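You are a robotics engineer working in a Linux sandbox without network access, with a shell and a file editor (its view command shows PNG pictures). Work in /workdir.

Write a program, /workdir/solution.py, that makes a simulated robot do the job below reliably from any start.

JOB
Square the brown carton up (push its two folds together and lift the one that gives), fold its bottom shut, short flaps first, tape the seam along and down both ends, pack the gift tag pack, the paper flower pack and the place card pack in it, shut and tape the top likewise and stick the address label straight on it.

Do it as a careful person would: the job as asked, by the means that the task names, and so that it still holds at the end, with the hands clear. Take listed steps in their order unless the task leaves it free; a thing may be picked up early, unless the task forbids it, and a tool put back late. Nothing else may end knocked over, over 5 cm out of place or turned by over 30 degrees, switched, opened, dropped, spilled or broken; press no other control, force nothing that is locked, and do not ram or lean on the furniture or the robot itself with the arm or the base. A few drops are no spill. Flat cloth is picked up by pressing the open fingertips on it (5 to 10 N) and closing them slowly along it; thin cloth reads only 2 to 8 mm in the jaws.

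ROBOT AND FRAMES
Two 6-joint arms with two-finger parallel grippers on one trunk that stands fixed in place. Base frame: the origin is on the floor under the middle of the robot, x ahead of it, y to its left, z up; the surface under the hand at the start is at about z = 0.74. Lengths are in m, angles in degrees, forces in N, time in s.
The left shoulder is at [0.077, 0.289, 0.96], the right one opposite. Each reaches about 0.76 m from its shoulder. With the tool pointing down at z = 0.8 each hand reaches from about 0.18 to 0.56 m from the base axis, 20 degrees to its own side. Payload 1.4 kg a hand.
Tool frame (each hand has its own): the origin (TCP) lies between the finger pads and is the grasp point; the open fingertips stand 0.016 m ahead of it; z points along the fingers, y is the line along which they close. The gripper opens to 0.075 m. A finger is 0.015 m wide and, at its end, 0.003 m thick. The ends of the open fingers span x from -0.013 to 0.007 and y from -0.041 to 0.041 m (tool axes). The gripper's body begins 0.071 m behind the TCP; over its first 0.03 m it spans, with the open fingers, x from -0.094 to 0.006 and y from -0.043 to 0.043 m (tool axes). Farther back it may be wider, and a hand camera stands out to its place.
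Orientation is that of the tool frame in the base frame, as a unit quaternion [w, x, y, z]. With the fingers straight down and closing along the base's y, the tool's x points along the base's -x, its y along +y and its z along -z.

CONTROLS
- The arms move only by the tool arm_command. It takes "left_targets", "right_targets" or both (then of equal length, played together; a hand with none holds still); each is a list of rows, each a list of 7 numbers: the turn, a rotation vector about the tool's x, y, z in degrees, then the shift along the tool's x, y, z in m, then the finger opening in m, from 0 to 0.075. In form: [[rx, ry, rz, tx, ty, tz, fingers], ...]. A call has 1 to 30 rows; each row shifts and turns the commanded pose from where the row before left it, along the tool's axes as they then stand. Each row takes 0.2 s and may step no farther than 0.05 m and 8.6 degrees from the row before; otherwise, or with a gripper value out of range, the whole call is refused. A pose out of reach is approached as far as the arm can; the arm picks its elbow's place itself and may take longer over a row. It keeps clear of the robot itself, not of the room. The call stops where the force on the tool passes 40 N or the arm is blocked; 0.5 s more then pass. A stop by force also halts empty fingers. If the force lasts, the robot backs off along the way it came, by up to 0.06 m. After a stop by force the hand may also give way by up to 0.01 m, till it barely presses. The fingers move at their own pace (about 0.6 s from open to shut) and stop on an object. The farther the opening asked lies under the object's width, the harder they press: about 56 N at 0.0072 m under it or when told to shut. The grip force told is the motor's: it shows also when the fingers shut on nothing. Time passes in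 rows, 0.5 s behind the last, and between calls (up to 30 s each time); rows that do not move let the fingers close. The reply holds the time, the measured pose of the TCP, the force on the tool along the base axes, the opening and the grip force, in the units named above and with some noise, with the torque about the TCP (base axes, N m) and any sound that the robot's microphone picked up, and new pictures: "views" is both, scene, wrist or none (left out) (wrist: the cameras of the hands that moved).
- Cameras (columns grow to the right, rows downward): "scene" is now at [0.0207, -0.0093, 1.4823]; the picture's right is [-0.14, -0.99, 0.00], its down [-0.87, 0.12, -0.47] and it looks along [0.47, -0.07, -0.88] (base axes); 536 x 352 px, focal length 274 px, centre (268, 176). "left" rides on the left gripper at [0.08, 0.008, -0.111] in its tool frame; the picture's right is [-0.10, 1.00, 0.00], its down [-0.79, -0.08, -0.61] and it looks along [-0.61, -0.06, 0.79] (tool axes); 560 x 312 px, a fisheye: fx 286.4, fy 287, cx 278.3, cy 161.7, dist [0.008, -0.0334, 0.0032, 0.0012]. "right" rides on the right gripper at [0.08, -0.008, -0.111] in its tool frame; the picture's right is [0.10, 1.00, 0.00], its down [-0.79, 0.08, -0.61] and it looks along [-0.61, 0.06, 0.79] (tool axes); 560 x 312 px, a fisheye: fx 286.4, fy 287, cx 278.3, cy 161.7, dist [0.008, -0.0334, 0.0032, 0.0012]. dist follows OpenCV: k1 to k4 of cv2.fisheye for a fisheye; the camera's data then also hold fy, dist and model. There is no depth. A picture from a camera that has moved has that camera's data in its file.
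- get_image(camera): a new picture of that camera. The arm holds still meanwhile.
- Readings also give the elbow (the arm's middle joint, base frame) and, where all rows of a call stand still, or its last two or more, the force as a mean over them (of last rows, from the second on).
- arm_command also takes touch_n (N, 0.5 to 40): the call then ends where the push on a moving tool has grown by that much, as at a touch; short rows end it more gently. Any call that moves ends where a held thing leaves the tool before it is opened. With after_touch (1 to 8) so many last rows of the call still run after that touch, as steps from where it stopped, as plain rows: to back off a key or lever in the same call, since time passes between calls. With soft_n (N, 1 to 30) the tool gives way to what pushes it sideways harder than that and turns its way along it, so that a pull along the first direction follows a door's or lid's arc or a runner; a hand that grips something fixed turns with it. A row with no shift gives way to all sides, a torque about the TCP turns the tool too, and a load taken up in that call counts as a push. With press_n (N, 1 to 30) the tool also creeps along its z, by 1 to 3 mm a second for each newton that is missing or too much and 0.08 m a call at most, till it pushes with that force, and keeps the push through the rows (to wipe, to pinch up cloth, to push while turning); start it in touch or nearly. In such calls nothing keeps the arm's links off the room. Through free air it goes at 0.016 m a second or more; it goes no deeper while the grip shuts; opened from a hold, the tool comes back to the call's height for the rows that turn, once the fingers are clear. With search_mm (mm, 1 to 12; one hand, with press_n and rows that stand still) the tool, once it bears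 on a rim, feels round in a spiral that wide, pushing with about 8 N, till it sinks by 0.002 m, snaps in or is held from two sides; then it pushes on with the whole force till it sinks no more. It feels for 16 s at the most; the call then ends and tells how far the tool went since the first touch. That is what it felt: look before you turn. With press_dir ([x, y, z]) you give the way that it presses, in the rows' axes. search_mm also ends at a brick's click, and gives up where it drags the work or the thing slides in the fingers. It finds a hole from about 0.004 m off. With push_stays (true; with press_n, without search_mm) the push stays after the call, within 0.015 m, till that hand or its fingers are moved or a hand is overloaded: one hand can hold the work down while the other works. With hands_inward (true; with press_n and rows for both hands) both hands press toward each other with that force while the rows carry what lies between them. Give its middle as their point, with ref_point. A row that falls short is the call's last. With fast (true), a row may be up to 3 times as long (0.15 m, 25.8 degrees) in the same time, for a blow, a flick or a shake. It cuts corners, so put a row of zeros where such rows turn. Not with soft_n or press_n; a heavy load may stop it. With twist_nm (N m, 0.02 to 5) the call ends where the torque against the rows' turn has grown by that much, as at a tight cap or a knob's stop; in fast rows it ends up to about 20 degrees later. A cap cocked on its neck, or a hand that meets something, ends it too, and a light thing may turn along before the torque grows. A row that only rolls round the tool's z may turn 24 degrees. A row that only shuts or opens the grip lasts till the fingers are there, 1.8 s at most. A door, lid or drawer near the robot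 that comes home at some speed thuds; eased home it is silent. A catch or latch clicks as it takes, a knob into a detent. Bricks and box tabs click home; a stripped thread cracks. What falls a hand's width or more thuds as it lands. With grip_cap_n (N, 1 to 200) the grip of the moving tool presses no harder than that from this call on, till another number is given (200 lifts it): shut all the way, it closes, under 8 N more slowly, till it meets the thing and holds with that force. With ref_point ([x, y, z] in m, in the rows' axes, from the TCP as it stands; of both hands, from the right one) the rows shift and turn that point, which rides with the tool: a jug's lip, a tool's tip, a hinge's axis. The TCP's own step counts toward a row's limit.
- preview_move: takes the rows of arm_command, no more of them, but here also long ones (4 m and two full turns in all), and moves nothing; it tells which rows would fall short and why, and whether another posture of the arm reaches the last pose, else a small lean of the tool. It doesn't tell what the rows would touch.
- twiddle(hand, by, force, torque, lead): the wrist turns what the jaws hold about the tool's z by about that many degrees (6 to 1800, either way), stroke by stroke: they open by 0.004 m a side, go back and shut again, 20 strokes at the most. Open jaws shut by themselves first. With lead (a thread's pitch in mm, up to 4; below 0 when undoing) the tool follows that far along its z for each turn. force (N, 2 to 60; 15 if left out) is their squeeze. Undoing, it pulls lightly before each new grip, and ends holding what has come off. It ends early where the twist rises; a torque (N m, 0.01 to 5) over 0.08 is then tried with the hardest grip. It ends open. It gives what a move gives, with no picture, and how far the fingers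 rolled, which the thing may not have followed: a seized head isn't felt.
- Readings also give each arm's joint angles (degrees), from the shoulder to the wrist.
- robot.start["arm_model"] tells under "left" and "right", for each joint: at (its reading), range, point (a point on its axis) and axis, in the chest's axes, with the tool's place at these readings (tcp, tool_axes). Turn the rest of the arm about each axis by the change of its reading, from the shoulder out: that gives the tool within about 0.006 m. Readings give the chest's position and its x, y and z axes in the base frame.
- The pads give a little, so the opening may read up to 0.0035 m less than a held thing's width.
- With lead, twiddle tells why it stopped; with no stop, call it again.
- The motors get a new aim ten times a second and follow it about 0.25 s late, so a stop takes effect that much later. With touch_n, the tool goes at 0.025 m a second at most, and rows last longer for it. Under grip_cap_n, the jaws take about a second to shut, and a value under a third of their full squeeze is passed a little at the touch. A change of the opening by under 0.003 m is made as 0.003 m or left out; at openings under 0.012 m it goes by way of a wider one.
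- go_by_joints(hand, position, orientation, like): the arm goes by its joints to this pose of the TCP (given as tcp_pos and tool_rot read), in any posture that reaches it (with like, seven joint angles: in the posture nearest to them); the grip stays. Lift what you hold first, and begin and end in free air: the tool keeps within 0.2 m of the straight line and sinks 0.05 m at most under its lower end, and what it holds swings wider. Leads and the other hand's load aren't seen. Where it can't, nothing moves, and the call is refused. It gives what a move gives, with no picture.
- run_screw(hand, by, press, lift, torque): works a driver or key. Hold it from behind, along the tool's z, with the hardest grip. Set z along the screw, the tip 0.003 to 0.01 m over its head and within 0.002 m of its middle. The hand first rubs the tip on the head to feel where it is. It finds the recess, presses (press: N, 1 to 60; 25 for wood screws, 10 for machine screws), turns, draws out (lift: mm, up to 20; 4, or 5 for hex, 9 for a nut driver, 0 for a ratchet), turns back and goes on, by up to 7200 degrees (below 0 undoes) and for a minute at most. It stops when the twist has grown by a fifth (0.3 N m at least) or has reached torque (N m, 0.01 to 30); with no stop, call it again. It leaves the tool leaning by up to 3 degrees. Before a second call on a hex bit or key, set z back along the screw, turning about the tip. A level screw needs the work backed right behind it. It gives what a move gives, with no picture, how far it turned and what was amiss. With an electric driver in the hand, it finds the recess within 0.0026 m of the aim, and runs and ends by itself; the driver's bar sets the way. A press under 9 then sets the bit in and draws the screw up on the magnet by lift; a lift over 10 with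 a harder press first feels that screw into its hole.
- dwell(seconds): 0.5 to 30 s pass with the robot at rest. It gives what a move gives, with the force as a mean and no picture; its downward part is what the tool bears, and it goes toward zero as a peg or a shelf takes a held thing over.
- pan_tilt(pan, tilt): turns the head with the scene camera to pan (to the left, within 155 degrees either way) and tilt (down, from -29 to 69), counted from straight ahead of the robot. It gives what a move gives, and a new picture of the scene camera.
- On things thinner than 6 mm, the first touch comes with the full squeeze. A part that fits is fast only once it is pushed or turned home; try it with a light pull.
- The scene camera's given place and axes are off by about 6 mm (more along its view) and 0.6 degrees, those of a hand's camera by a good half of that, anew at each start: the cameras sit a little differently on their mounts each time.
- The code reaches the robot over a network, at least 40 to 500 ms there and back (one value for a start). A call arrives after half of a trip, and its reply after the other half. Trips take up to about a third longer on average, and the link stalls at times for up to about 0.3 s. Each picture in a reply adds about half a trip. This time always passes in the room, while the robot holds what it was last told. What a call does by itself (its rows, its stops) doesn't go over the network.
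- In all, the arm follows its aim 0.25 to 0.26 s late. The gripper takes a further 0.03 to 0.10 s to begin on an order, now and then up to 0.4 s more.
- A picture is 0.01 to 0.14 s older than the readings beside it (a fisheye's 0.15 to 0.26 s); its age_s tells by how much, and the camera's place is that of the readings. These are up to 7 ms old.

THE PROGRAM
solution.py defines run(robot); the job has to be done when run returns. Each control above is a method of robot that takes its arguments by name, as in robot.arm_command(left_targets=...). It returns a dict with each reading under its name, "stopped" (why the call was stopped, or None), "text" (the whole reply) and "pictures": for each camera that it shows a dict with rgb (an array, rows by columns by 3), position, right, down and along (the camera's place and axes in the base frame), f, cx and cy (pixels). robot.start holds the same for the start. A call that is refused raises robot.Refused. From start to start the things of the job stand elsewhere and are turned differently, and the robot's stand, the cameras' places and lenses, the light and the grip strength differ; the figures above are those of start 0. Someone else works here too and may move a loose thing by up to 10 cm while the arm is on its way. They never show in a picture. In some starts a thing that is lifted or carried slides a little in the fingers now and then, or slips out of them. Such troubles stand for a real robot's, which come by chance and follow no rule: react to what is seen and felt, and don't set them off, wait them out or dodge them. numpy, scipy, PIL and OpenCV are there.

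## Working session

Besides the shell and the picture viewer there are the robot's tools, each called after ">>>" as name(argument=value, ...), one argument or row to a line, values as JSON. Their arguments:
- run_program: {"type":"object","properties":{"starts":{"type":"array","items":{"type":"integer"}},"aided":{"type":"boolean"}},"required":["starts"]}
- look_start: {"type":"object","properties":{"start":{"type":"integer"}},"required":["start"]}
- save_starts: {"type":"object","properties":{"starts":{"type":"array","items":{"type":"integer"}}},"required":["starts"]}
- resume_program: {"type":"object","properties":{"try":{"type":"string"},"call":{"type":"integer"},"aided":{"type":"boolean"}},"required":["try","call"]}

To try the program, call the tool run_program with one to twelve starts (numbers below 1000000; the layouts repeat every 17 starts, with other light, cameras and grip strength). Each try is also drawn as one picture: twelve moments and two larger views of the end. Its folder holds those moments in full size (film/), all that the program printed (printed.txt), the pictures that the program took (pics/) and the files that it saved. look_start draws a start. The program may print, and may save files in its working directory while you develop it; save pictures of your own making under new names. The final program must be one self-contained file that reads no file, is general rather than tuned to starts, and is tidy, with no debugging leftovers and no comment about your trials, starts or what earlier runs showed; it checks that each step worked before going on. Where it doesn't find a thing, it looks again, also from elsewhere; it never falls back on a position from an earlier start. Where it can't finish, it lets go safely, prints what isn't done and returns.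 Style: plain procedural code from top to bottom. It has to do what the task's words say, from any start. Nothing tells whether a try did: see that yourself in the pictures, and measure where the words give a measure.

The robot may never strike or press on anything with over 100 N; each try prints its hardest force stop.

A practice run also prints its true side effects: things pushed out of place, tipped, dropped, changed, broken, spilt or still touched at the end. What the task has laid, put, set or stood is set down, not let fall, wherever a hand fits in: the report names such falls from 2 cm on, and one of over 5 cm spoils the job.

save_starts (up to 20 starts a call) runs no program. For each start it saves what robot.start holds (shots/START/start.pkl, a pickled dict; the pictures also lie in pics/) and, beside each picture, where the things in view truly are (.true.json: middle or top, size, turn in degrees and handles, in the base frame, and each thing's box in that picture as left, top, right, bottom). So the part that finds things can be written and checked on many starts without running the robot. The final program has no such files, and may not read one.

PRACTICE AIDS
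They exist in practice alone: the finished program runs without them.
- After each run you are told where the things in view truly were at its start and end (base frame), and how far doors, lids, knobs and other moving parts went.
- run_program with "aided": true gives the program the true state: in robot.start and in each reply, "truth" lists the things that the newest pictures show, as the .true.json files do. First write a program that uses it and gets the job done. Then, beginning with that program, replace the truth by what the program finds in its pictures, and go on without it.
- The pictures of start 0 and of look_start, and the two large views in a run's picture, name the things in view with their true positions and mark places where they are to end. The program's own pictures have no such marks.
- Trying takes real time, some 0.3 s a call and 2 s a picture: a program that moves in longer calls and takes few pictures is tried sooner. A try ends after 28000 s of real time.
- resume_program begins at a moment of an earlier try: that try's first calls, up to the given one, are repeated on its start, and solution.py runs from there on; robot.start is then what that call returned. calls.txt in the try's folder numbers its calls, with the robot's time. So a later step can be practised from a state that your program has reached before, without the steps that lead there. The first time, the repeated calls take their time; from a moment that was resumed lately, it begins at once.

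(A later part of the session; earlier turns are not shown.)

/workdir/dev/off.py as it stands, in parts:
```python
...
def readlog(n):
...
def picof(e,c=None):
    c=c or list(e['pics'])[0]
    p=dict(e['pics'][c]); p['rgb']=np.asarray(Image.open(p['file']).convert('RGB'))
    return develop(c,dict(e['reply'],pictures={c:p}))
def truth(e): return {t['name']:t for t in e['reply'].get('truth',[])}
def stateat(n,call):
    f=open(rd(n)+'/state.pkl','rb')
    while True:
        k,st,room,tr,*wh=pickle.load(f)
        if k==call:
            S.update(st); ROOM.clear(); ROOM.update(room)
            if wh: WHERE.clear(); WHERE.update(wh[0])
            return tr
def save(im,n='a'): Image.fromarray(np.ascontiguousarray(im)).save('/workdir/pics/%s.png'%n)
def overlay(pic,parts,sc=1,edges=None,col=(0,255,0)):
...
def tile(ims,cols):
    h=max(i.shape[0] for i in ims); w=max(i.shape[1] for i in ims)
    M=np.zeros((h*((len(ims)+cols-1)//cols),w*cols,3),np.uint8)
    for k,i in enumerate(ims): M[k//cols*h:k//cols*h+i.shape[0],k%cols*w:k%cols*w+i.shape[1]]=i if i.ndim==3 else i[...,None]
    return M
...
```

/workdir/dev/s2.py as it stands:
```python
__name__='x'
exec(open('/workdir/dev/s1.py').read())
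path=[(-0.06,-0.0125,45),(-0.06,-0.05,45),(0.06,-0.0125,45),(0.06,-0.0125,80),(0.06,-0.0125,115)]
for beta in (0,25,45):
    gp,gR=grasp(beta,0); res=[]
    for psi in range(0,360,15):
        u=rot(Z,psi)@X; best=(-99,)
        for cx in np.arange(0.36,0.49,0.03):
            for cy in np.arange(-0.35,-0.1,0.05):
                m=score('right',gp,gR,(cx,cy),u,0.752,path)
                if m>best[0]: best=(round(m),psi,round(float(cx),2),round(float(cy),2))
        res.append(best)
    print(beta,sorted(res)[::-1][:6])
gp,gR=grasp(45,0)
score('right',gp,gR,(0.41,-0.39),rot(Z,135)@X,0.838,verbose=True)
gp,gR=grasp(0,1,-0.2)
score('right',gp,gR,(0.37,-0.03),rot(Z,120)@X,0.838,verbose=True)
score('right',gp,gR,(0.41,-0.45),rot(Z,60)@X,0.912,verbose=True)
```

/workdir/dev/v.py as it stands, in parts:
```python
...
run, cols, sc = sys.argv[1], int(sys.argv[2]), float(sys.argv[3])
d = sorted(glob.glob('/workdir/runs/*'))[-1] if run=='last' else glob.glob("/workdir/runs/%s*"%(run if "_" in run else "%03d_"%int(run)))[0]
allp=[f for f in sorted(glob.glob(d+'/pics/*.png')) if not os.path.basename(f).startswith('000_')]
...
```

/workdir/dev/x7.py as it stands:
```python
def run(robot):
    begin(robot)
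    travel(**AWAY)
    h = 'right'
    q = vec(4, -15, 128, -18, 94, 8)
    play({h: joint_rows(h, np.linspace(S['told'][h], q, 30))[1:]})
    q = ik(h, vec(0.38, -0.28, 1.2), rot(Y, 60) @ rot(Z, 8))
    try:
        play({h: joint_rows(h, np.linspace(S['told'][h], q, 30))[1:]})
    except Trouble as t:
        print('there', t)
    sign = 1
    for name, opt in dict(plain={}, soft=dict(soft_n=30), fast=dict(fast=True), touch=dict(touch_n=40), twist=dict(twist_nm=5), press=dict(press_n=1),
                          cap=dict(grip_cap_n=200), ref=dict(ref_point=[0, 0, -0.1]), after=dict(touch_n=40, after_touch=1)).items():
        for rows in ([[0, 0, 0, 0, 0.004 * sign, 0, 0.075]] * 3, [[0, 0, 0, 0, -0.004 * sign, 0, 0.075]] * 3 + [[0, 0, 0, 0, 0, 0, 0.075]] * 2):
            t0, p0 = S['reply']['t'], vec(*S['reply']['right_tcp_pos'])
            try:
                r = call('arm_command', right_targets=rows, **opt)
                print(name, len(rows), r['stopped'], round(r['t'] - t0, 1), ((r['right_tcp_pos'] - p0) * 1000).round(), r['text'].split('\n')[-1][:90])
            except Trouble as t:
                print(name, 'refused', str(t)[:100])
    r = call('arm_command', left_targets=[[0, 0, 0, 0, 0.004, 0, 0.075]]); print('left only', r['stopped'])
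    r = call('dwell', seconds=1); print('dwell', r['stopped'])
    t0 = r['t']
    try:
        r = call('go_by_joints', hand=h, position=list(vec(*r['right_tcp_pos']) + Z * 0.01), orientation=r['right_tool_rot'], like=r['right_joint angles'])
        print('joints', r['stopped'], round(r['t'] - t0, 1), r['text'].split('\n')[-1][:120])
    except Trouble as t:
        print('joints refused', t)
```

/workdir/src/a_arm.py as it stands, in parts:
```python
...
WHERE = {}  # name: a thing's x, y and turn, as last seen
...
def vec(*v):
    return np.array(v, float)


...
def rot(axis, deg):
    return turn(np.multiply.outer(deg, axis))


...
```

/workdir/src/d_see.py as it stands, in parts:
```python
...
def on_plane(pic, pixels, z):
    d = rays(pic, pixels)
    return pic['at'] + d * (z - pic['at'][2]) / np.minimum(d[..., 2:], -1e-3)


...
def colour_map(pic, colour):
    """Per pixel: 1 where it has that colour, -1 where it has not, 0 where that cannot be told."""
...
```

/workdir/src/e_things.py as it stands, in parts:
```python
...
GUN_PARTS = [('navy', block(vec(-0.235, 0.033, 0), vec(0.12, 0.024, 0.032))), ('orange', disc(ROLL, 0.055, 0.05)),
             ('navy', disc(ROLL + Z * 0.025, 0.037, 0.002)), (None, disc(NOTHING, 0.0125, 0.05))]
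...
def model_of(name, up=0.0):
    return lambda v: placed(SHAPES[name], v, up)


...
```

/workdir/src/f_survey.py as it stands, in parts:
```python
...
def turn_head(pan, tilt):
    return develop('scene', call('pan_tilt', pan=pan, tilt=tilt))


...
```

```bash
cd /workdir && cat src/j_pack.py; cat dev/off.py; cat dev/mk.sh; cat /tmp/s2.py; cat dev/x2.py; ls dev
```

```text
# ---------------------------------------------------------------- packing

FLOOR = 0.008
# Per pack: its place across the carton, its turn, how far the hand leans away from the wall, and the height that it lies on.
# All of them stay near the middle, where the short flaps pass over them.
BERTHS = {'gift tag pack': (0.036, 90, 16, FLOOR), 'paper flower pack': (-0.025, 90, -6, FLOOR), 'place card pack': (-0.022, 0, 0, FLOOR + 0.034)}


def pack_goal(name, v, up=0.0):
    """The right hand's goal at a pack; v is where the pack lies, turned as the hand is."""
    return flat(v, TABLE + PACKS[name][1][2] - 0.003 + up), rot(Z, v[2]) @ DOWN, []


def best_grip(name, v):
    """How well the right hand takes a pack at a place, and with which turn against it."""
    return max((ease('right', pack_goal(name, v + (0, 0, half), 0.012), 0.07, [name]), half) for half in (0, 180))


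def slide(name):
    """Slides a pack under the left fingertips to where the right hand can take it."""
    def goal(v, up, force=NOTHING):
        return tip(flat(v, TABLE + PACKS[name][1][2] + up), R, force)

    def worth(to):
        corners = np.vstack([placed(SHAPES[name], start + (to - start) * t)[0][1] for t in np.linspace(0.2, 1, 9)])
        room = min(outside(corners, box).min() for other in ROOM if other != name for box in ROOM[other])
        return min(12, best_grip(name, to)[0]) + 400 * min(0, room - 0.012) - 15 * np.linalg.norm(to - start)

    def handiness(R):
        eases = [ease('left', tip(flat(v, z), R), opening, [name]) for v, z, opening in ((over, 0.85, 0.075), (start, 0.78, 0.02), (to, 0.78, 0.02))]
        return min(15, *eases) - 10 * abs(R[0, 2]) + 15 * R[1, 2]
    start = WHERE[name]
    over = start + X * max(0, 0.24 - start[0])
    to = max((vec(x, y, start[2]) for x in np.arange(max(0.26, S['table edge'] + 0.018), 0.47, 0.02) for y in np.arange(-0.08, 0.15, 0.02)), key=worth)
    R = max((rot(X, -aside) @ rot(Y, -lean) @ rot(Z, heading) @ DOWN
             for aside in (0, 18, 35) for lean in range(-36, 25, 12) for heading in range(-180, 180, 30)), key=handiness)
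    travel(right=AWAY['right'])
    if reach_over('left', name, goal(over, 0.075)):
        drag = 3 * unit(flat(to - WHERE[name]) + 1e-6 * X) - 11 * Z
        fingers('left', 0.02)
        go(left=[goal(WHERE[name], 0.012)], step=0.02)
        go(left=[goal(WHERE[name], 0), goal(WHERE[name], 0, -5 * Z), goal(WHERE[name], 0, -11 * Z)], step=0.007)
        go(left=[goal(WHERE[name] + (to - WHERE[name]) * 0.05, 0, drag), goal(to, 0, drag)], step=0.016)
        go(left=[goal(to, 0.003, flat(drag) / 2), goal(to, 0.05)], step=0.02)
        note(name, to)
    travel(left=AWAY['left'])


def holds_pack():
    return 0.04 < gap('right') < 0.064


def take_pack(name, half):
    """Tells whether the right hand has taken the pack up."""
    def goal(up):
        return pack_goal(name, WHERE[name] + (0, 0, half), up)
    travel(left=AWAY['left'])
    if not reach_over('right', name, goal(0.08)):
        return False
    go(right=[goal(0.035), goal(0.008), goal(0)], grip=0.072, step=0.02)
    fingers('right', 0.0, hold=4, squeeze=8)
    if not holds_pack():
        fingers('right', 0.075)
    go(right=[goal(0.05)], step=0.02)
    if holds_pack():
        S['held']['right'] = name
        del ROOM[name]
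    return holds_pack()


def set_back(name):
    """Sets the pack in the right hand down where it was taken from."""
    v = WHERE[name] + (0, 0, best_grip(name, WHERE[name])[1])
    travel(right=pack_goal(name, v, 0.05))
    go(right=[pack_goal(name, v, 0.01), pack_goal(name, v)], step=0.014)
    let_go('right', 0.072)
    note(name, WHERE[name])
    go(right=[pack_goal(name, v, 0.08)])


def in_berth(name, up, part=1.0, lean=1.0):
    """The right hand's goal at a pack's place in the carton, or with a part of its way from the middle and of its lean."""
    (rim, W), (x, heading, angle, level) = carton(), BERTHS[name]
    z = TABLE + level + (PACKS[name][1][2] - 0.003) * cos(angle * lean) + 0.028 * sin(abs(angle * lean)) + up
    return flat(rim + W @ X * x * (part if heading else 1), z), W @ rot(Y, -angle * lean) @ rot(Z, -heading) @ DOWN, []


def over_carton(name):
    (rim, W), (x, heading, _, _) = carton(), BERTHS[name]
    return flat(rim + W @ X * (0 if heading else x), TABLE + 0.173 + PACKS[name][1][2]), W @ rot(Y, -15) @ rot(Z, -heading) @ DOWN, []


def put_in(name):
    """Sets the pack in the right hand down in the carton."""
    level = BERTHS[name][3]
    travel(right=over_carton(name))
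    go(right=[in_berth(name, 0.075 - level, 0.3, 0.7), in_berth(name, 0.012)], step=0.025)
    go(right=[in_berth(name, 0)], step=0.008)
    print('set %.0f' % (1000 * (pose('right')[0] - in_berth(name, 0)[0])[2]), end=' ')  #dev
    if not holds_pack():
        raise Trouble('the %s has left the fingers' % name)
    del WHERE[name]
    let_go('right', 0.066)
    p, R, _ = in_berth(name, 0)
    go(right=[(p - 0.031 * R[:, 2], R, []), in_berth(name, 0.08 - level, 0.3, 0.7), over_carton(name)], step=0.025)


def in_carton(v):
    return outside(flat(v, 0.79), ROOM['carton'][0]) < 0


def find_slipped(name):
    """Looks for a pack that has left the fingers: in the carton, where it may stay, and then on the table."""
    v, sure = sight(model_of(name, BERTHS[name][3]), look_from('right', over_carton(name)), WHERE['carton'][:3], 0.08, every_turn(name))
    if not (sure and in_carton(v)):
        find_again(name)
        v = WHERE[name]
    if in_carton(v):
        del WHERE[name]
        ROOM.pop(name, None)


def pack(name):
    if name in WHERE and name not in ROOM:
        find_slipped(name)
    for _ in range(8):
        if name not in WHERE:
            return
        well, half = best_grip(name, WHERE[name])
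        if well < 2:
            slide(name)
        elif take_pack(name, half):
            put_in(name)
            packed(name)  #dev
    raise Trouble('the %s cannot be taken' % name)


# ---------------------------------------------------------------- the label

def pinching(heading, slope):
    """The left hand's axes when it holds the label by one end, and that points toward a heading."""
    return rot(Z, heading) @ rot(Y, slope) @ rot(Z, S['skew']) @ frame(X, Y)


def at_feeder(back, up=0.0):
    v = WHERE['feeder']
    return tip(flat(v, 0.815 + up) - rot(Z, v[2]) @ X * (0.068 + back), pinching(v[2], 30))


def white_share(pics, middle, axes, half):
    """How much of a level patch the pictures show white."""
    points = middle + (np.stack(np.meshgrid(*[np.linspace(-1, 1, 9)] * 2, [0]), -1).reshape(-1, 3) * (*half, 0)) @ axes.T
    return max(np.mean(sample(colour_map(pic, 'white'), project(pic, points)) > 0) for pic in pics)


def take_label():
    for _ in range(4):
        for S['skew'] in (0, -10, -20, -30):
            if leeway(ik('left', *at_feeder(0)[:2])) > 12:
                break
        views = viewpoints('left', flat(WHERE['feeder'], 0.81), 0.2, 0.28, 40)
        view = views[np.linalg.norm(views - ik('left', *at_feeder(0.05, 0.03)[:2]), axis=1).argmin()]
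        if reach_over('left', 'feeder', (*fk('left', view), [])):
            travel(grip=0.03, left=at_feeder(0.052, 0.03))
            go(left=[at_feeder(0)], step=0.015)
            fingers('left', 0.0)
            S['held']['left'] = 'label'
            go(left=[at_feeder(0.02, 0.01), at_feeder(0.05, 0.04)], step=0.01)
            go(left=[at_feeder(0.06, 0.09)], step=0.02)
            return
    raise Trouble('the label cannot be taken')


def label_back():
    travel(left=at_feeder(0.03, 0.05))
    go(left=[at_feeder(0, 0.02), at_feeder(0, 0.003)], step=0.01)
    let_go('left', 0.02)
    go(left=[at_feeder(0.052, 0.03)], step=0.015)


def label_shows():
    pics = watch()
    rim, W = carton()
    print('label %.2f' % white_share(pics, rim + W @ vec(-0.031, 0, 0.003), W, (0.022, 0.04)), end=' ')  #dev
    return white_share(pics, rim + W @ vec(-0.031, 0, 0.003), W, (0.022, 0.04)) > 0.4


def stick_label():
    """Lays the label on the near half of the top, its free end first, and presses it on."""
    def holder(y, up):
        rim, W = carton()
        return tip(rim + W @ vec(-0.031, y, 0.004 + up), pinching(WHERE['carton'][2] - 90, 20))

    def presser(y, up, down=0.0):
        rim, W = carton()
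        return tip(rim + W @ vec(-0.031, y, 0.004 + up), W @ rot(X, 8) @ rot(Z, -90) @ DOWN, -Z * down)

    def dabs(*places):
        go(right=[goal for y in places for goal in (presser(y, 0.008), presser(y, 0, 1), presser(y, 0, 6), presser(y, 0.008))], step=0.012)
    if not S['held']['left'] and not label_shows():
        take_label()
    approach(lambda h: presser(-0.1, 0.05), grip=0.036, hands=['right'])
    laying = S['held']['left']
    if laying:
        travel(left=holder(0.03, 0.075))
        feeder = rot(Z, WHERE['feeder'][2])
        if white_share([look('scene')], flat(WHERE['feeder'], 0.815) - feeder @ X * 0.022, feeder, (0.025, 0.02)) > 0.4:
            let_go('left', 0.03)
            raise Trouble('the label has stayed on the feeder')
        go(left=[holder(0.03, 0.032), holder(0.0335, 0.016), holder(0.035, 0.006)], step=0.008)
    go(right=[presser(-0.04, 0.025)], step=0.02)
    S['held']['left'] = None
    dabs(-0.04, -0.02)
    go(right=[presser(0, 0.008), presser(0, 0, 1), presser(0, 0, 6)], step=0.012)
    if laying:
        fingers('left', 0.012)
        go(left=[holder(0.065, 0.006), holder(0.1, 0.03), holder(0.17, 0.06)], step=0.01)
    go(right=[presser(0, 0.008)], step=0.012)
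    dabs(0.02, 0.04)
    go(right=[presser(0.02, 0.06)], step=0.02)
    if not label_shows():
        raise Trouble('the label does not show on the carton')
import json, glob, pickle, os, time
for _f in sorted(glob.glob('/workdir/src/?_*.py')): exec(compile(open(_f).read(),_f,'exec'))
from PIL import Image
np.set_printoptions(precision=4, suppress=True, linewidth=200)
def reset():
    S.clear(); ROOM.clear(); WHERE.clear()
    S.update(errors=dict.fromkeys(HANDS,AS_READ), held=dict.fromkeys(HANDS), guesses=[], colours={}, mount={c: np.zeros(6) for c in ('scene',)+HANDS}, grip=dict.fromkeys(HANDS,0.075), sounds=[])
reset()
def rd(n): return '/workdir/runs/'+n if os.path.isdir('/workdir/runs/'+n) else glob.glob('/workdir/runs/%s*'%n)[0]
def readlog(n):
    f=open(rd(n)+'/log.pkl','rb'); L=[]
    while True:
        try: L.append(pickle.load(f))
        except EOFError: break
    for a,b in zip(L,L[1:]): b['reply']={**{k:v for k,v in a['reply'].items() if k!='truth'},**b['reply']}
    files={}
    for g in sorted(glob.glob(rd(n)+'/pics/*.png')):
        b=os.path.basename(g)
        if not b.startswith('000_'): files.setdefault(b[:-4].split('_')[1],[]).append(g)
    for c in files:
        E=[e for e in L if c in e['pics']]
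        for e,g in zip(E[::-1],files[c][::-1]): e['pics'][c]['file']=g
    return L
def picof(e,c=None):
    c=c or list(e['pics'])[0]
    p=dict(e['pics'][c]); p['rgb']=np.asarray(Image.open(p['file']).convert('RGB'))
    return develop(c,dict(e['reply'],pictures={c:p}))
def truth(e): return {t['name']:t for t in e['reply'].get('truth',[])}
def stateat(n,call):
    f=open(rd(n)+'/state.pkl','rb')
    while True:
        k,st,room,tr,*wh=pickle.load(f)
        if k==call:
            S.update(st); ROOM.clear(); ROOM.update(room)
            if wh: WHERE.clear(); WHERE.update(wh[0])
            return tr
def save(im,n='a'): Image.fromarray(np.ascontiguousarray(im)).save('/workdir/pics/%s.png'%n)
def overlay(pic,parts,sc=1,edges=None,col=(0,255,0)):
    im=cv2.resize(pic['rgb'],None,fx=sc,fy=sc,interpolation=cv2.INTER_CUBIC).copy()
    t=np.linspace(0,1,9)[:,None]
    for _,c in parts:
        for a,b in rim_edges(pic,c):
            px=(np.clip(project(pic,c[a]*t+c[b]*(1-t)),-2000,2000)+0.5)*sc-0.5
            cv2.polylines(im,[np.round(px*8).astype(np.int32)],False,col,1,cv2.LINE_AA,3)
    if edges is not None:
        for p in edges[2]: cv2.circle(im,tuple(np.round((p+0.5)*sc-0.5).astype(int).tolist()),1,(255,0,255),-1)
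    return im
def tile(ims,cols):
    h=max(i.shape[0] for i in ims); w=max(i.shape[1] for i in ims)
    M=np.zeros((h*((len(ims)+cols-1)//cols),w*cols,3),np.uint8)
    for k,i in enumerate(ims): M[k//cols*h:k//cols*h+i.shape[0],k%cols*w:k%cols*w+i.shape[1]]=i if i.ndim==3 else i[...,None]
    return M
if os.path.exists('/workdir/pics/a.png'): os.remove('/workdir/pics/a.png')
if os.path.exists('/workdir/dev/lay.pkl'): LAY=pickle.load(open('/workdir/dev/lay.pkl','rb'))
def heard(reply):
    return [w.strip() for line in reply['text'].split('\n') if line.startswith('heard:') for w in line[6:].split(',')]
#!/bin/bash
# mk.sh [X.py] [RUNDIR CALL]: dev build; mk.sh final: clean build
cd /workdir
if [ "$1" = final ]; then cat src/?_*.py | grep -v "#dev$" > solution.py; python3 -m py_compile solution.py && date; exit; fi
cat src/?_*.py dev/y_dev.py dev/diag.py dev/common.py > solution.py; [ -n "$1" ] && [ "$1" != - ] && cat dev/$1 >> solution.py
python3 - "$2" "$3" >> solution.py <<'PY'
import sys,glob,pickle,base64
if sys.argv[1]:
    call=int(sys.argv[2])
    f=open(glob.glob('/workdir/runs/%s*'%sys.argv[1])[0]+'/state.pkl','rb'); st=None
    while True:
        try: n,*s=pickle.load(f)
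        except EOFError: break
        if n==call: st=s
    assert st is not None
    print('\nRESUME_CALL=%d\nRESUME=%r'%(call,base64.b64encode(pickle.dumps(st))))
else: print('\nRESUME_CALL=0\nRESUME=None')
PY
cat dev/z_dev.py >> solution.py; python3 -m py_compile solution.py && date
exec(open('/workdir/dev/off.py').read())
import sys
r=sys.argv[1]; a,b=int(sys.argv[2]),int(sys.argv[3]); cams=sys.argv[4].split(',') if len(sys.argv)>4 else ('scene','left','right')
L=readlog(r); ims=[]
for e in L:
    if a<=e['n']<=b:
        t=truth(e).get('blue tape gun')
        tg=[t.split(':')[0] for t in e['tags'] if t.split(':')[0] not in ('call','play','go','both','look','look_from')][:3]
        if e['pics'] and list(e['pics'])[0] in cams:
            stateat(r,e['n']); pic=picof(e)
            name='gun' if 'gun' in ROOM else 'standing gun' if 'standing gun' in ROOM and 'standing gun' in WHERE else None
            im=overlay(pic,model_of(name)(WHERE[name]) if name else [],1)
            cv2.putText(im,str(e['n']),(5,20),0,0.7,(255,0,0),2); ims.append(im)
            print(e['n'],pic['camera'],tg,name,name and WHERE[name].round(3),S['seen'],t and (t['centre'],t['yaw'],t['tilt']))
        elif e['name']=='arm_command' and 'fingers' in tg[0] and 'reach_over' not in tg: print(e['n'],tg,e['reply']['right_finger_gap'])
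save(tile(ims[:12],3))


_look_from = look_from


def look_from(h, goal):
    a = _look_from(h, goal)
    if S.get('twice'):
        call('dwell', seconds=1.0)
        b = look(h)
        (dx, dy), _ = cv2.phaseCorrelate(*(p['rgb'].mean(2)[:200].astype(np.float32) for p in (a, b)))
        dq = np.abs(a['joints'][h] - b['joints'][h]).max()
        if math.hypot(dx, dy) > 0.7 or dq > 0.1:
            print('#%d shift %.1f %.1f dq %.2f age %.2f' % (S['robot'].n, dx, dy, dq, a.get('age_s', -1)))
    return a


def drop_test():
    move_gun(S['parking'])
    if S['attempt'] or S.get('dropped', 0) > S['round']:
        return
    S['dropped'] = S['round'] + 1
    rim, axes = vec(0.43, -0.17, 0.833), frame(-X, vec(0, 0.105, -1))
    take_gun()
    swing_gun(rim + vec(0, -0.22, 0.055), axes)
    t = S['rng'].uniform(0.1, 0.8)
    (s, first), (to, last) = roller(), lying(S['parking'], 0.045)
    go(right=[gun_goal(s + (to - s) * u, first @ turn(rotvec(first.T @ last) * u)) for u in np.linspace(0, t, 8)], step=0.04)
    print('drop at %.2f' % t)
    fingers('right', 0.06)
    fingers('right', 0.0)
    raise Trouble('dropped')


_ffg = find_fallen_gun


def find_fallen_gun():
    _ffg()
    t = TRUTH['blue tape gun']
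    print('#%d fallen' % S['robot'].n, t['centre'], t['yaw'], t['tilt'], t['foot_top_z'], end=' ')
    cmp_thing('gun')


def run(robot):
    begin(robot)
    S['twice'] = True
    insist('calibrate', calibrate)
    print(S['seen'])
    S['twice'] = False
    S['rng'] = np.random.default_rng(int(WHERE['gun'][0] * 1e6))
    before = pose('right')
    S['told']['right'] = S['told']['right'] + (3, 0, 0, 0, 0, 0)
    anchor('right')
    print('anchor', (1000 * (pose('right')[0] - before[0])).round(1), S['reply']['text'][:0], round(lag('right', S['told']['right']), 2))
    insist('park', park_gun)
    for S['round'] in range(2):
        insist('drop test', drop_test)
        t = TRUTH['blue tape gun']
        print(t['centre'], t['yaw'], t['tilt'])
    insist('back', put_gun_back)
    insist('away', withdraw)
b.sh
c1.py
c2.py
c3.py
cam.py
common.py
diag.py
dq.py
dry.py
dv.py
e1.py
e2.py
e3.py
e4.py
e5.py
e6.py
e7.py
ed.py
f1.py
f2.py
f3.py
f4.py
geo.py
job.py
kin.py
l1.py
lay.pkl
lay.py
lg.py
lib0.py
mk.sh
mont.py
mot.py
off.py
p1.py
p2.py
p3.py
p4.py
p5.py
proxy.py
q1.py
q2.py
q3.py
q4.py
r1.py
r2.py
r3.py
r4.py
r5.py
r6.py
s1.py
s2.py
s3.py
s4.py
s5.py
sph.py
sv.py
t1.py
t2.py
t3.py
t4.py
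t5.py
v.py
x1.py
x2.py
x3.py
x4.py
x5.py
x6.py
x7.py
y_dev.py
z_dev.py
```

```bash
cd /workdir && python3 /tmp/s2.py 090_start66 370 420; cat dev/y_dev.py dev/diag.py dev/common.py dev/z_dev.py | head -220
```

```text
378 ['fingers', 'clear_hands', 'insist'] 0.0
379 ['fingers', 'clear_hands', 'insist'] 0.0149
382 scene ['watch', 'watch', 'insist'] None None ('thing', 0.83, np.float64(0.6)) ([0.432, -0.7, 0.767], 180.0, 176)
383 left ['watch', 'watch', 'insist'] None None ('thing', 0.83, np.float64(0.6)) ([0.432, -0.7, 0.767], 180.0, 176)
384 right ['watch', 'watch', 'insist'] None None ('carton', 8, 0.6) ([0.432, -0.7, 0.767], 180.0, 176)
386 scene ['turn_head', 'find_fallen_gun', 'move_gun'] gun [  0.305  -0.61  164.797] ('thing', 0.39, np.float64(0.25)) ([0.432, -0.7, 0.767], 180.0, 176)
387 scene ['turn_head', 'find_fallen_gun', 'move_gun'] gun [  0.305  -0.61  164.797] ('thing', 0.39, np.float64(0.25)) ([0.432, -0.7, 0.767], 180.0, 176)
389 ['fingers', 'look_along', 'find_fallen_gun'] 0.075
390 right ['look_along', 'find_fallen_gun', 'move_gun'] gun [  0.33   -0.602 154.204] ('thing', 0.27, np.float64(0.01)) ([0.432, -0.7, 0.767], 180.0, 176)
393 right ['reach_over', 'reach_over', 'take_gun'] gun [  0.284  -0.702 183.572] ('thing', 0.28, np.float64(0.2)) ([0.432, -0.7, 0.767], 180.0, 176)
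395 ['fingers', 'clear_hands', 'insist'] 0.075
396 ['fingers', 'clear_hands', 'insist'] 0.075
400 scene ['watch', 'watch', 'insist'] gun [  0.284  -0.702 183.572] ('thing', 0.28, np.float64(0.2)) ([0.432, -0.7, 0.767], 180.0, 176)
401 left ['watch', 'watch', 'insist'] gun [  0.284  -0.702 183.572] ('thing', 0.28, np.float64(0.2)) ([0.432, -0.7, 0.767], 180.0, 176)
402 right ['watch', 'watch', 'insist'] gun [  0.284  -0.702 183.572] ('carton', 4, 0.63) ([0.432, -0.7, 0.767], 180.0, 176)
404 ['fingers', 'clear_hands', 'insist'] 0.075
405 ['fingers', 'clear_hands', 'insist'] 0.075
408 scene ['watch', 'watch', 'insist'] gun [  0.284  -0.702 183.572] ('carton', 4, 0.63) ([0.432, -0.7, 0.767], 180.0, 176)
409 left ['watch', 'watch', 'insist'] gun [  0.284  -0.702 183.572] ('carton', 4, 0.63) ([0.432, -0.7, 0.767], 180.0, 176)
410 right ['watch', 'watch', 'insist'] gun [  0.284  -0.702 183.572] ('carton', 4, 0.67) ([0.432, -0.7, 0.767], 180.0, 176)
412 ['fingers', 'clear_hands', 'withdraw'] 0.075
413 ['fingers', 'clear_hands', 'withdraw'] 0.075



def heard(reply):
    return [w.strip() for line in reply['text'].split('\n') if line.startswith('heard:') for w in line[6:].split(',')]


VERBOSE = LOUD = False


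def cmp_carton(tag):
    T = TRUTH; c = T['brown carton']; v = WHERE['carton']
    a = [t['now'] if 'back' not in n else 180 - t['now'] for n, t in T.items() if n.endswith('wall')]
    fl = ' '.join(sorted(['%s%s%.0f' % (n.split()[2][0], n.split()[3][0].upper(), t['now']) for n, t in T.items() if 'flap' in n], key=lambda s: s[1] + s[0]))
    if S['stance'] == 'lying':
        m = flat(c['centre']) + rot(Z, c['yaw']) @ X * 0.076 * cos(a[0]) * (len(v) > 8)
    else:
        m = flat(c['centre']) + rot(Z, c['yaw']) @ vec(0.076 * cos(a[0]), 0.077 if c['centre'][2] > 0.83 else -0.077, 0)
    print(tag, ((v[:2] - m[:2]) * 1000).round().astype(int), '%.0f sh%.0f' % (wrap(v[2] - c['yaw'] - 90, 180), a[0] - 90), (v[:3] * (100, 100, 1)).round().astype(int), *([v[4:].round().astype(int), fl] if VERBOSE else []))


def cmp_thing(name):
    v = WHERE[name]
    if name == 'gun':
        t = TRUTH['blue tape gun']; m = flat(t['centre']) + rot(Z, t['yaw']) @ vec(0.141, -0.05, 0); d = wrap(v[2] - t['yaw'])
    elif name == 'flat carton':
        t = TRUTH['brown carton']; m = flat(t['centre']) - rot(Z, t['yaw'] + 90) @ Y * 0.075; d = wrap(v[2] - t['yaw'] - 90)
    elif name == 'feeder':
        t = TRUTH['address label']; m = flat(t['centre']) + rot(Z, t['yaw'] + 90) @ X * 0.033; d = wrap(v[2] - t['yaw'] - 90)
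    else:
        t = TRUTH[name]; m = vec(*t['centre']); d = wrap(v[2] - t['yaw'], 180)
    print('#%d %s err %s %.1f' % (S['robot'].n, name[:6], ((v[:2] - m[:2]) * 1000).round().astype(int), d), np.round(S['seen'][1:], 2), v.round(3))


_watch, _reach_over, _has_moved, _ffc = watch, reach_over, has_moved, find_flat_carton


def watch(*a, **k):
    import sys
    try:
        return _watch(*a, **k)
    finally:
        if 'brown carton' in TRUTH and (LOUD or S['seen'][1] > 4 or S['seen'][2] < 0.42): cmp_carton('#%d %s %s' % (S['robot'].n, sys._getframe(1).f_code.co_name, S['seen'][1:]))


def reach_over(h, name, hover):
    r = _reach_over(h, name, hover)
    if TRUTH and (LOUD or not r): cmp_thing(name)
    return r


def find_flat_carton():
    _ffc()
    if TRUTH and LOUD: cmp_thing('flat carton')


def has_moved(*a):
    r = _has_moved(*a)
    if r or S['seen'][1] < 0.3: print('has_moved', r, S['seen'])
    return r


def resync():
    S['told'] = {h: joints(h) for h in HANDS}
    S['aim'] = {h: (*pose(h), []) for h in HANDS}


def packs_now():
    rim, W = carton()
    print('#%d' % S['robot'].n, [(n[:2], ((vec(*t['centre']) - flat(rim, TABLE)) @ W * 1000).round().astype(int).tolist(), t['yaw'], t['tilt']) for n, t in TRUTH.items() if 'pack' in n], S['sounds'])
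    S['sounds'].clear()


def trace(at):
    if LOUD: print(*(at * 1000).round().astype(int), ''.join(w[0] for w in S['sounds']), end='|')


def done(words):
    odd = sorted({w for w in S['sounds'] if w not in ('rip', 'snap', 'nothing')})
    S['sounds'].clear()
    print('#%d %s' % (S['robot'].n, words[:4]), *odd, end=' ')
    if 'carton' in WHERE and 'brown carton' in TRUTH and words[:4] in ('squa', 'stan', 'tipp'): cmp_carton('')
    elif words[:4] in ('pack', 'fold'): print()
    if 'label' in words and TRUTH: label_now('')


def troubled():
    import sys, traceback
    print('   at #%d t%.0f' % (S['robot'].n, S['reply']['t']), [(f.name, f.lineno) for f in traceback.extract_tb(sys.exc_info()[2]) if f.name not in ('insist', 'go', 'play', 'call', 'both')][:4])


def packed(name):
    v, sure = sight(model_of(name, BERTHS[name][3]), look('right'), WHERE['carton'][:3], 0.08, every_turn(name))
    rim, W = carton()
    print('seen', ((flat(v) - flat(rim)) @ W * 1000).round()[:2], round(v[2]), S['seen'][1:], end=' ')
    if name in TRUTH:
        t = TRUTH[name]; print(((vec(*t['centre']) - flat(rim, TABLE)) @ W * 1000).round().astype(int).tolist(), t['yaw'], t['tilt'], end=' ')


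def label_now(tag):
    t = TRUTH['address label']; rim, W = carton()
    print('#%d' % S['robot'].n, tag, ((vec(*t['centre']) - rim) @ W * 1000).round(), t['yaw'], t['tilt'], t['foot_top_z'], 'carton', TRUTH['brown carton']['yaw'], S['sounds'])
    S['sounds'].clear()


import pickle as _pk, base64 as _b64
np.set_printoptions(precision=4, suppress=True, linewidth=200)
TRUTH = {}


class Proxy:
    """Dev only: counts and logs calls, keeps the program's state before each of them."""

    def __init__(self, robot):
        self.r = robot
        self.start = robot.start
        self.n = RESUME_CALL
        TRUTH.update({t['name']: t for t in robot.start.get('truth', [])})

    def keep(self):
        st = {k: v for k, v in S.items() if k not in ('robot', 'reply')}
        with open('state.pkl', 'ab') as f:
            _pk.dump((self.n, st, ROOM, TRUTH, WHERE), f)

    def __getattr__(self, name):
        f = getattr(self.r, name)
        if name == 'Refused':
            return f

        def call(**kw):
            self.keep()
            r = f(**kw)
            self.n += 1
            TRUTH.update({t['name']: t for t in r.get('truth', [])})
            import sys
            fr = sys._getframe(1); tags = []
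            while fr:
                tags.append('%s:%d' % (fr.f_code.co_name, fr.f_lineno)); fr = fr.f_back
            with open('log.pkl', 'ab') as g:
                _pk.dump(dict(n=self.n, name=name, kw=kw, tags=tags, aim=dict(S.get('aim', {})), errors=dict(S.get('errors', {})), reply={k: v for k, v in r.items() if k != 'pictures'},
                              pics={c: {a: b for a, b in p.items() if a != 'rgb'} for c, p in r.get('pictures', {}).items()}), g)
            odd = [l for l in r['text'].split('\n') if not l.startswith(('t:', 'left_', 'right_', 'chest', 'head', 'left joints', 'right joints', 'pictures', 'stops so far', 'heard'))]
            if odd and name == 'arm_command' and not r['stopped']:
                print('  #%d' % self.n, [t for t in tags[:6] if t.split(':')[0] not in ('call', 'play', 'go', 'travel')][:2], ' | '.join(odd)[:150])
            return r
        return call


_begin, _run = begin, run


def begin(robot):
    _begin(robot)
    if RESUME:
        st, room, tr, wh = _pk.loads(_b64.b64decode(RESUME))
        S.update(st); ROOM.update(room); WHERE.update(wh); TRUTH.update({**tr, **TRUTH})


def run(robot):
    p = Proxy(robot)
    try:
        _run(p)
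    except Exception as e:
        import traceback
        print('EXC', repr(e)[:130], [(f.name, f.lineno) for f in traceback.extract_tb(e.__traceback__)][1:6])
    p.keep()
```

View /workdir/pics/a.png

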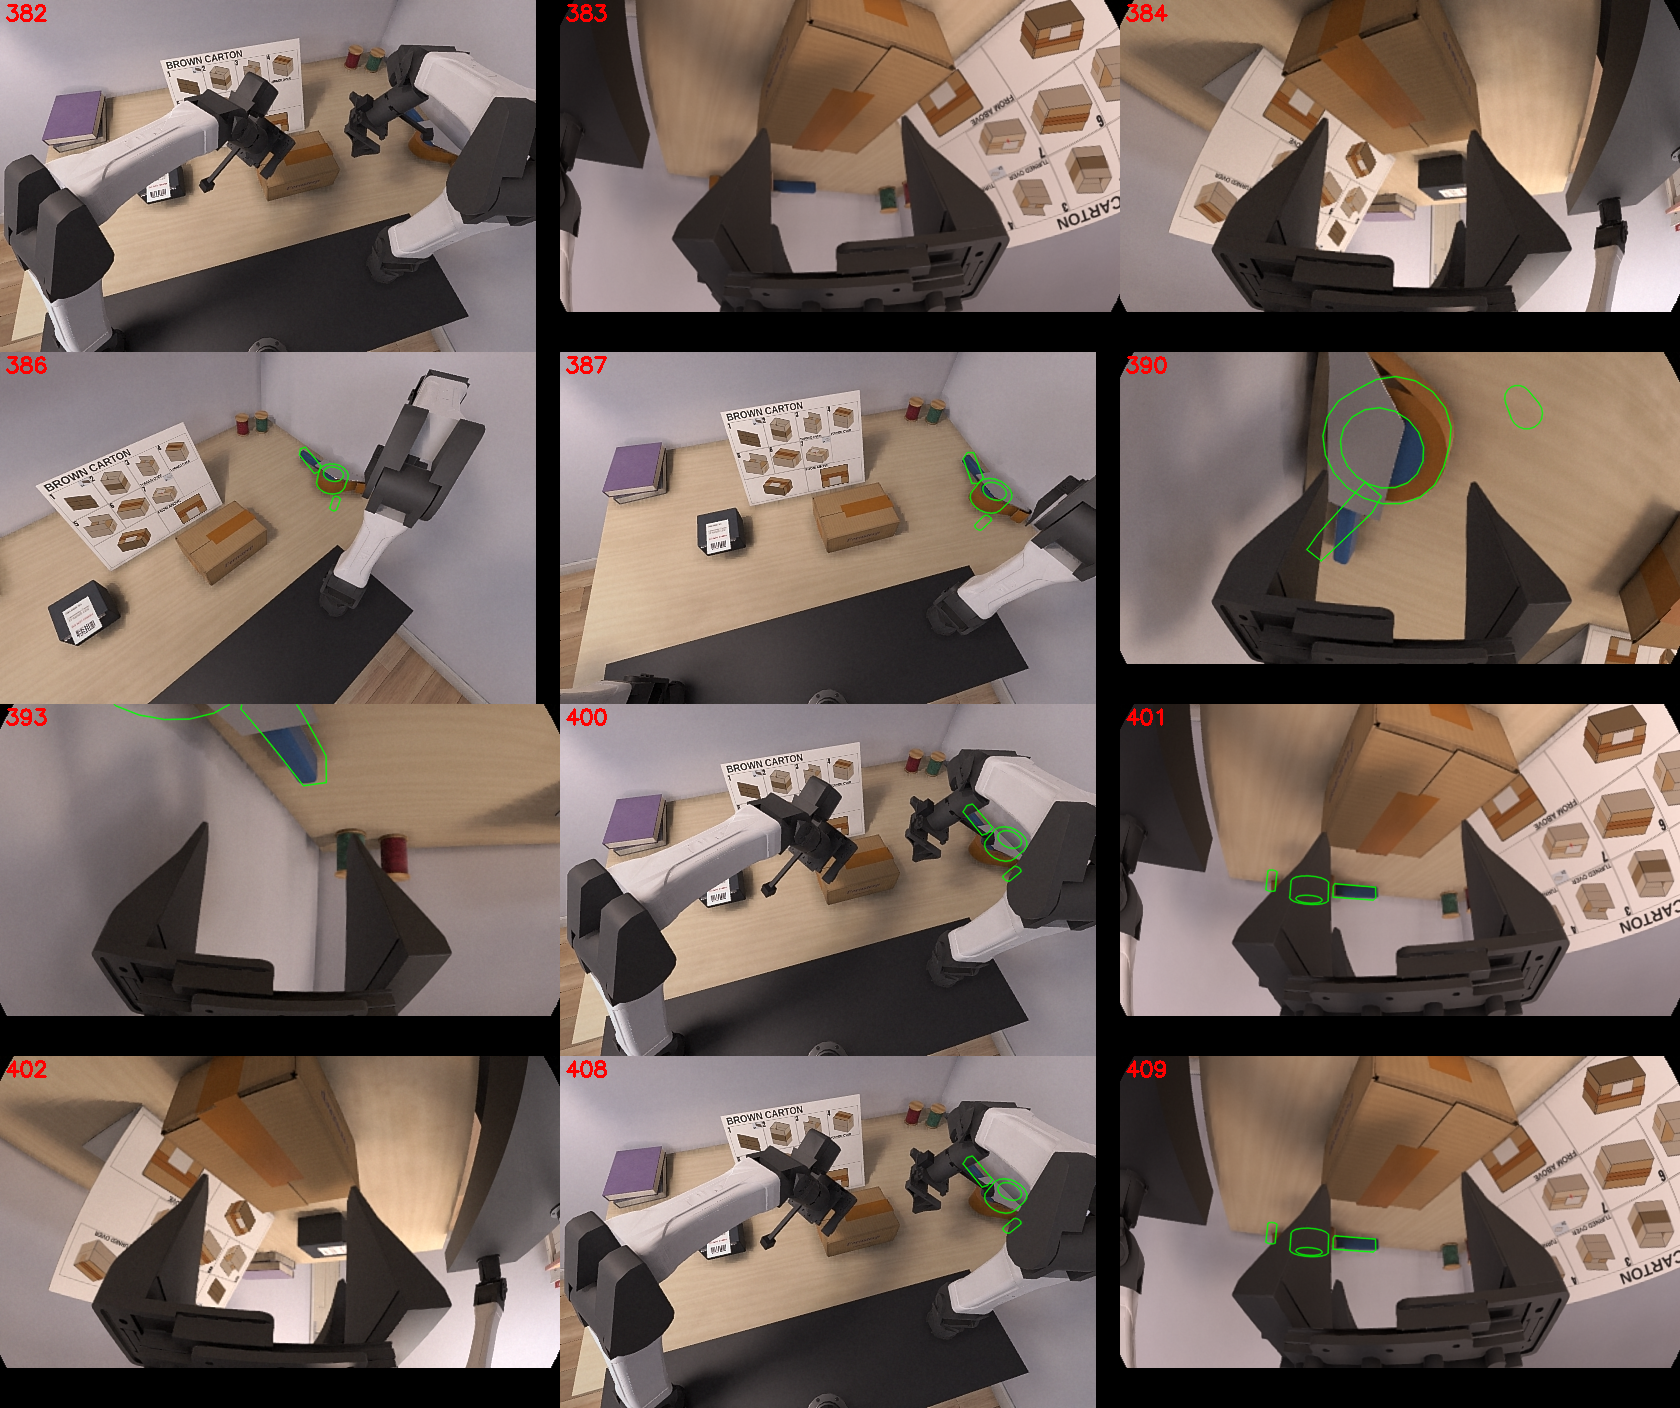

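```bash
cd /workdir && cat > /tmp/sl.py <<'EOF'
exec(open('/workdir/dev/off.py').read())
import sys
for d in sorted(glob.glob('/workdir/runs/*')):
    n=os.path.basename(d)
    if not os.path.exists(d+'/log.pkl') or int(n[:3])<int(sys.argv[1]): continue
    try: L=readlog(n)
    except Exception as e: print(n,'err'); continue
    for k,e in enumerate(L):
        st=e['reply'].get('stopped') if e['name']=='arm_command' else None
        if st and 'left the tool' in st:
            tg=[t for t in e['tags'] if t.split(':')[0] not in ('call','play','go','both','look','look_from','roll')][:2]
            t=None
            for f in L[k+1:k+14]:
                t=truth(f).get('blue tape gun') or t
                if t and f['name']=='pan_tilt': break
            print(n,e['n'],'t%.0f'%e['reply']['t'],tg,st[st.find('row'):][:14],np.round(e['reply']['right_tcp_pos'],2),t and (t['centre'],t['yaw'],t['tilt']))
EOF
python3 /tmp/sl.py 40
```

```text
040_start0 err
041_start0 err
042_start0 err
043_start0 err
044_start0 err
045_start0 err
046_start0 err
047_start0 err
048_start0 err
049_start0 err
050_start0 err
051_start0 err
052_start0 err
053_start0 err
054_start0 err
055_start0 err
056_start0 err
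057_start0 err
058_start0 err
059_start0 err
060_start0 err
076_start0 344 t674 ['swing_gun:1228', 'tape_half:1264'] row 9 (right h [ 0.45 -0.65  0.99] None
077_start35 162 t296 ['travel:366', 'run:1724'] row 11 (right  [ 0.39 -0.03  0.88] None
077_start36 90 t166 ['swing_gun:1228', 'run:1696'] row 12 (right  [ 0.45 -0.6   0.98] ([0.517, -0.626, 0.769], 112.0, 0)
078_start40 123 t208 ['lay_gun:1373', 'move_gun:1417'] row 3 (right h [ 0.54 -0.78  0.8 ] ([0.57, -0.669, 0.789], 92.0, 90)
079_start0 130 t258 ['swing_gun:1325', 'lay_strip:1471'] row 20 (right  [ 0.43 -0.44  1.19] ([0.463, -0.54, 0.789], 93.0, 90)
079_start0 234 t441 ['swing_gun:1325', 'lay_strip:1471'] row 20 (right  [ 0.45 -0.45  1.19] ([0.38, -0.622, 0.789], 66.0, 90)
084_start13 271 t580 ['travel:402', 'put_in:1741'] row 5 (right h [0.37 0.07 0.86] ([0.412, -0.579, 0.769], 32.0, 0)
084_start13 432 t940 ['take_gun:1376', 'lay_strip:1484'] row 2 (right h [ 0.39 -0.62  0.81] ([0.411, -0.595, 0.769], 32.0, 0)
084_start23 434 t863 ['swing_gun:1339', 'lay_strip:1503'] row 5 (right h [ 0.47 -0.57  1.05] ([0.5, -0.617, 0.769], 85.0, 0)
086_start1 48 t88 ['lay_gun:1391', 'move_gun:1444'] row 5 (right h [ 0.38 -0.55  0.8 ] ([0.453, -0.443, 0.769], 6.0, 0)
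086_start10 270 t545 ['travel:402', 'put_in:1749'] row 6 (right h [ 0.42 -0.04  0.95] ([0.415, -0.676, 0.769], 26.0, 0)
086_start2 172 t344 ['swing_gun:1341', 'lay_strip:1487'] row 15 (right  [ 0.48 -0.57  1.07] None
086_start2 275 t536 ['swing_gun:1341', 'lay_strip:1505'] row 18 (right  [ 0.39 -0.64  0.84] ([0.461, -0.624, 0.769], 38.0, 0)
086_start2 475 t921 ['swing_gun:1341', 'lay_strip:1505'] row 17 (right  [ 0.39 -0.65  0.84] ([0.469, -0.657, 0.769], 50.0, 0)
086_start2 547 t1047 ['lay_strip:1504', 'tape_right_half:1541'] row 7 (right h [ 0.46 -0.45  1.1 ] ([0.612, -0.512, 0.769], 112.0, 0)
090_start5 352 t751 ['take_gun:1395', 'lay_strip:1503'] row 2 (right h [ 0.38 -0.61  0.81] ([0.412, -0.575, 0.769], 34.0, 0)
090_start5 380 t809 ['swing_gun:1358', 'lay_strip:1504'] row 20 (right  [ 0.43 -0.5   1.09] ([0.422, -0.621, 0.789], 90.0, 90)
090_start53 49 t91 ['lay_gun:1408', 'move_gun:1461'] row 4 (right h [ 0.37 -0.64  0.81] ([0.41, -0.555, 0.769], 25.0, 0)
090_start53 257 t504 ['swing_gun:1358', 'lay_strip:1522'] row 18 (right  [ 0.39 -0.64  0.84] ([0.46, -0.646, 0.769], 38.0, 0)
090_start62 186 t366 ['swing_gun:1358', 'lay_strip:1504'] row 20 (right  [ 0.46 -0.46  1.18] None
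090_start66 374 t769 ['lay_strip:1521', 'tape_right_half:1558'] row 7 (right h [ 0.45 -0.5   1.09] ([0.432, -0.7, 0.767], 180.0, 176)
```

```bash
cd /workdir && cat > /tmp/u1.py <<'EOF'
exec(open('/workdir/dev/off.py').read())
r='090_start66'; L=readlog(r); ims=[]
for e in L:
    if e['n'] in (386,390):
        stateat(r,e['n']); pic=picof(e)
        G=rot(Z,180)@rot(X,176); c=vec(0.432,-0.70,0.767); ro=c+G@vec(0.141,-0.05,0)
        parts=[(k,p@G.T+ro) for k,p in GUN_PARTS]
        if e['n']==386:
            im=overlay(pic,parts,5)[350:800,1400:1950]; ims.append(im)
            ims.append(overlay(pic,[],5)[350:800,1400:1950])
        else:
            ims.append(overlay(pic,parts,2)[:450,200:750]); ims.append(overlay(pic,[],2)[:450,200:750])
        print(truth(e).get('blue tape gun'))
for e in L:
    if e['pics'] and 'right' in e['pics'] and any('take_gun' in t for t in e['tags']) and len(ims)<6:
        stateat(r,e['n']+1); pic=picof(e); ims.append(overlay(pic,model_of('gun')(WHERE['gun']),1))
save(tile(ims,2))
EOF
python3 /tmp/u1.py
```

```text
{'name': 'blue tape gun', 'centre': [0.432, -0.7, 0.767], 'size': [0.307, 0.125, 0.058], 'yaw': 180.0, 'tilt': 176, 'foot_top_z': [0.727, 0.808], 'handles': [[0.525, -0.718, 0.761]]}
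{'name': 'blue tape gun', 'centre': [0.432, -0.7, 0.767], 'size': [0.307, 0.125, 0.058], 'yaw': 180.0, 'tilt': 176, 'foot_top_z': [0.727, 0.808], 'handles': [[0.525, -0.718, 0.761]]}
```

View /workdir/pics/a.png

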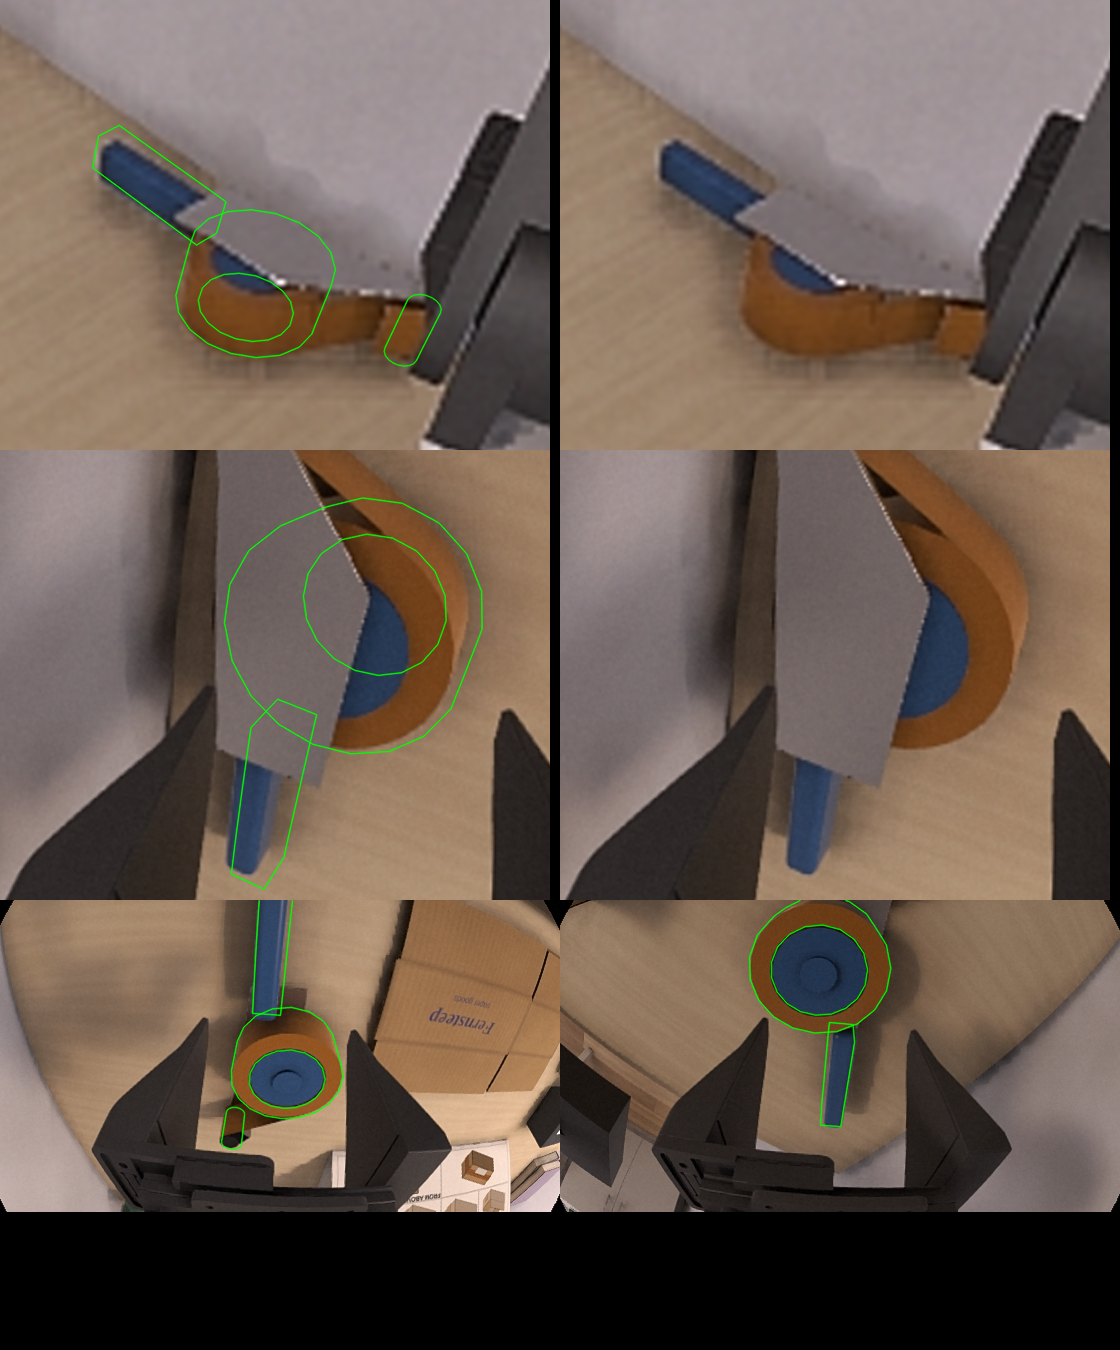

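```bash
cd /workdir && cat > /tmp/u2.py <<'EOF'
exec(open('/workdir/dev/off.py').read())
r='090_start66'; L=readlog(r); ims=[]
for e in L:
    if e['n']==390:
        stateat(r,e['n']); pic=picof(e)
        G=rot(Z,180)@rot(X,176); c=vec(0.432,-0.70,0.767); ro=c+G@vec(0.141,-0.05,0)
        px=np.array([(217,747),(320,787),(369,597),(295,452),(217,452),(217,600)],float)-(0,450)+(200,0)
        print(((on_plane(pic,px/2,0.797)-ro)@G).round(3))
        print('roll top', ((on_plane(pic,(np.array([(340,747),(410,720),(452,640),(400,540)],float)-(0,450)+(200,0))/2,0.792)-ro)@G).round(3))
r='090_start62'; L=readlog(r)
for e in L:
    if 190<e['n']<204 and e['pics'] and any('find_fallen' in t or 'take_gun' in t for t in e['tags']):
        stateat(r,e['n']); pic=picof(e); print(e['n'],pic['camera'])
        ims+= [pic['rgb'], (127+127*colour_map(pic,'navy')).astype(np.uint8), (127+127*colour_map(pic,'orange')).astype(np.uint8)]
save(tile(ims[:12],3))
EOF
python3 /tmp/u2.py
```

```text
[[-0.182  0.012 -0.033]
 [-0.183  0.067 -0.029]
 [-0.082  0.067 -0.029]
 [-0.034  0.025 -0.032]
 [-0.04  -0.007 -0.034]
 [-0.104  0.003 -0.033]]
roll top [[-0.16   0.071 -0.024]
 [-0.133  0.097 -0.022]
 [-0.09   0.102 -0.021]
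 [-0.057  0.071 -0.024]]
199 scene
200 scene
203 right
```

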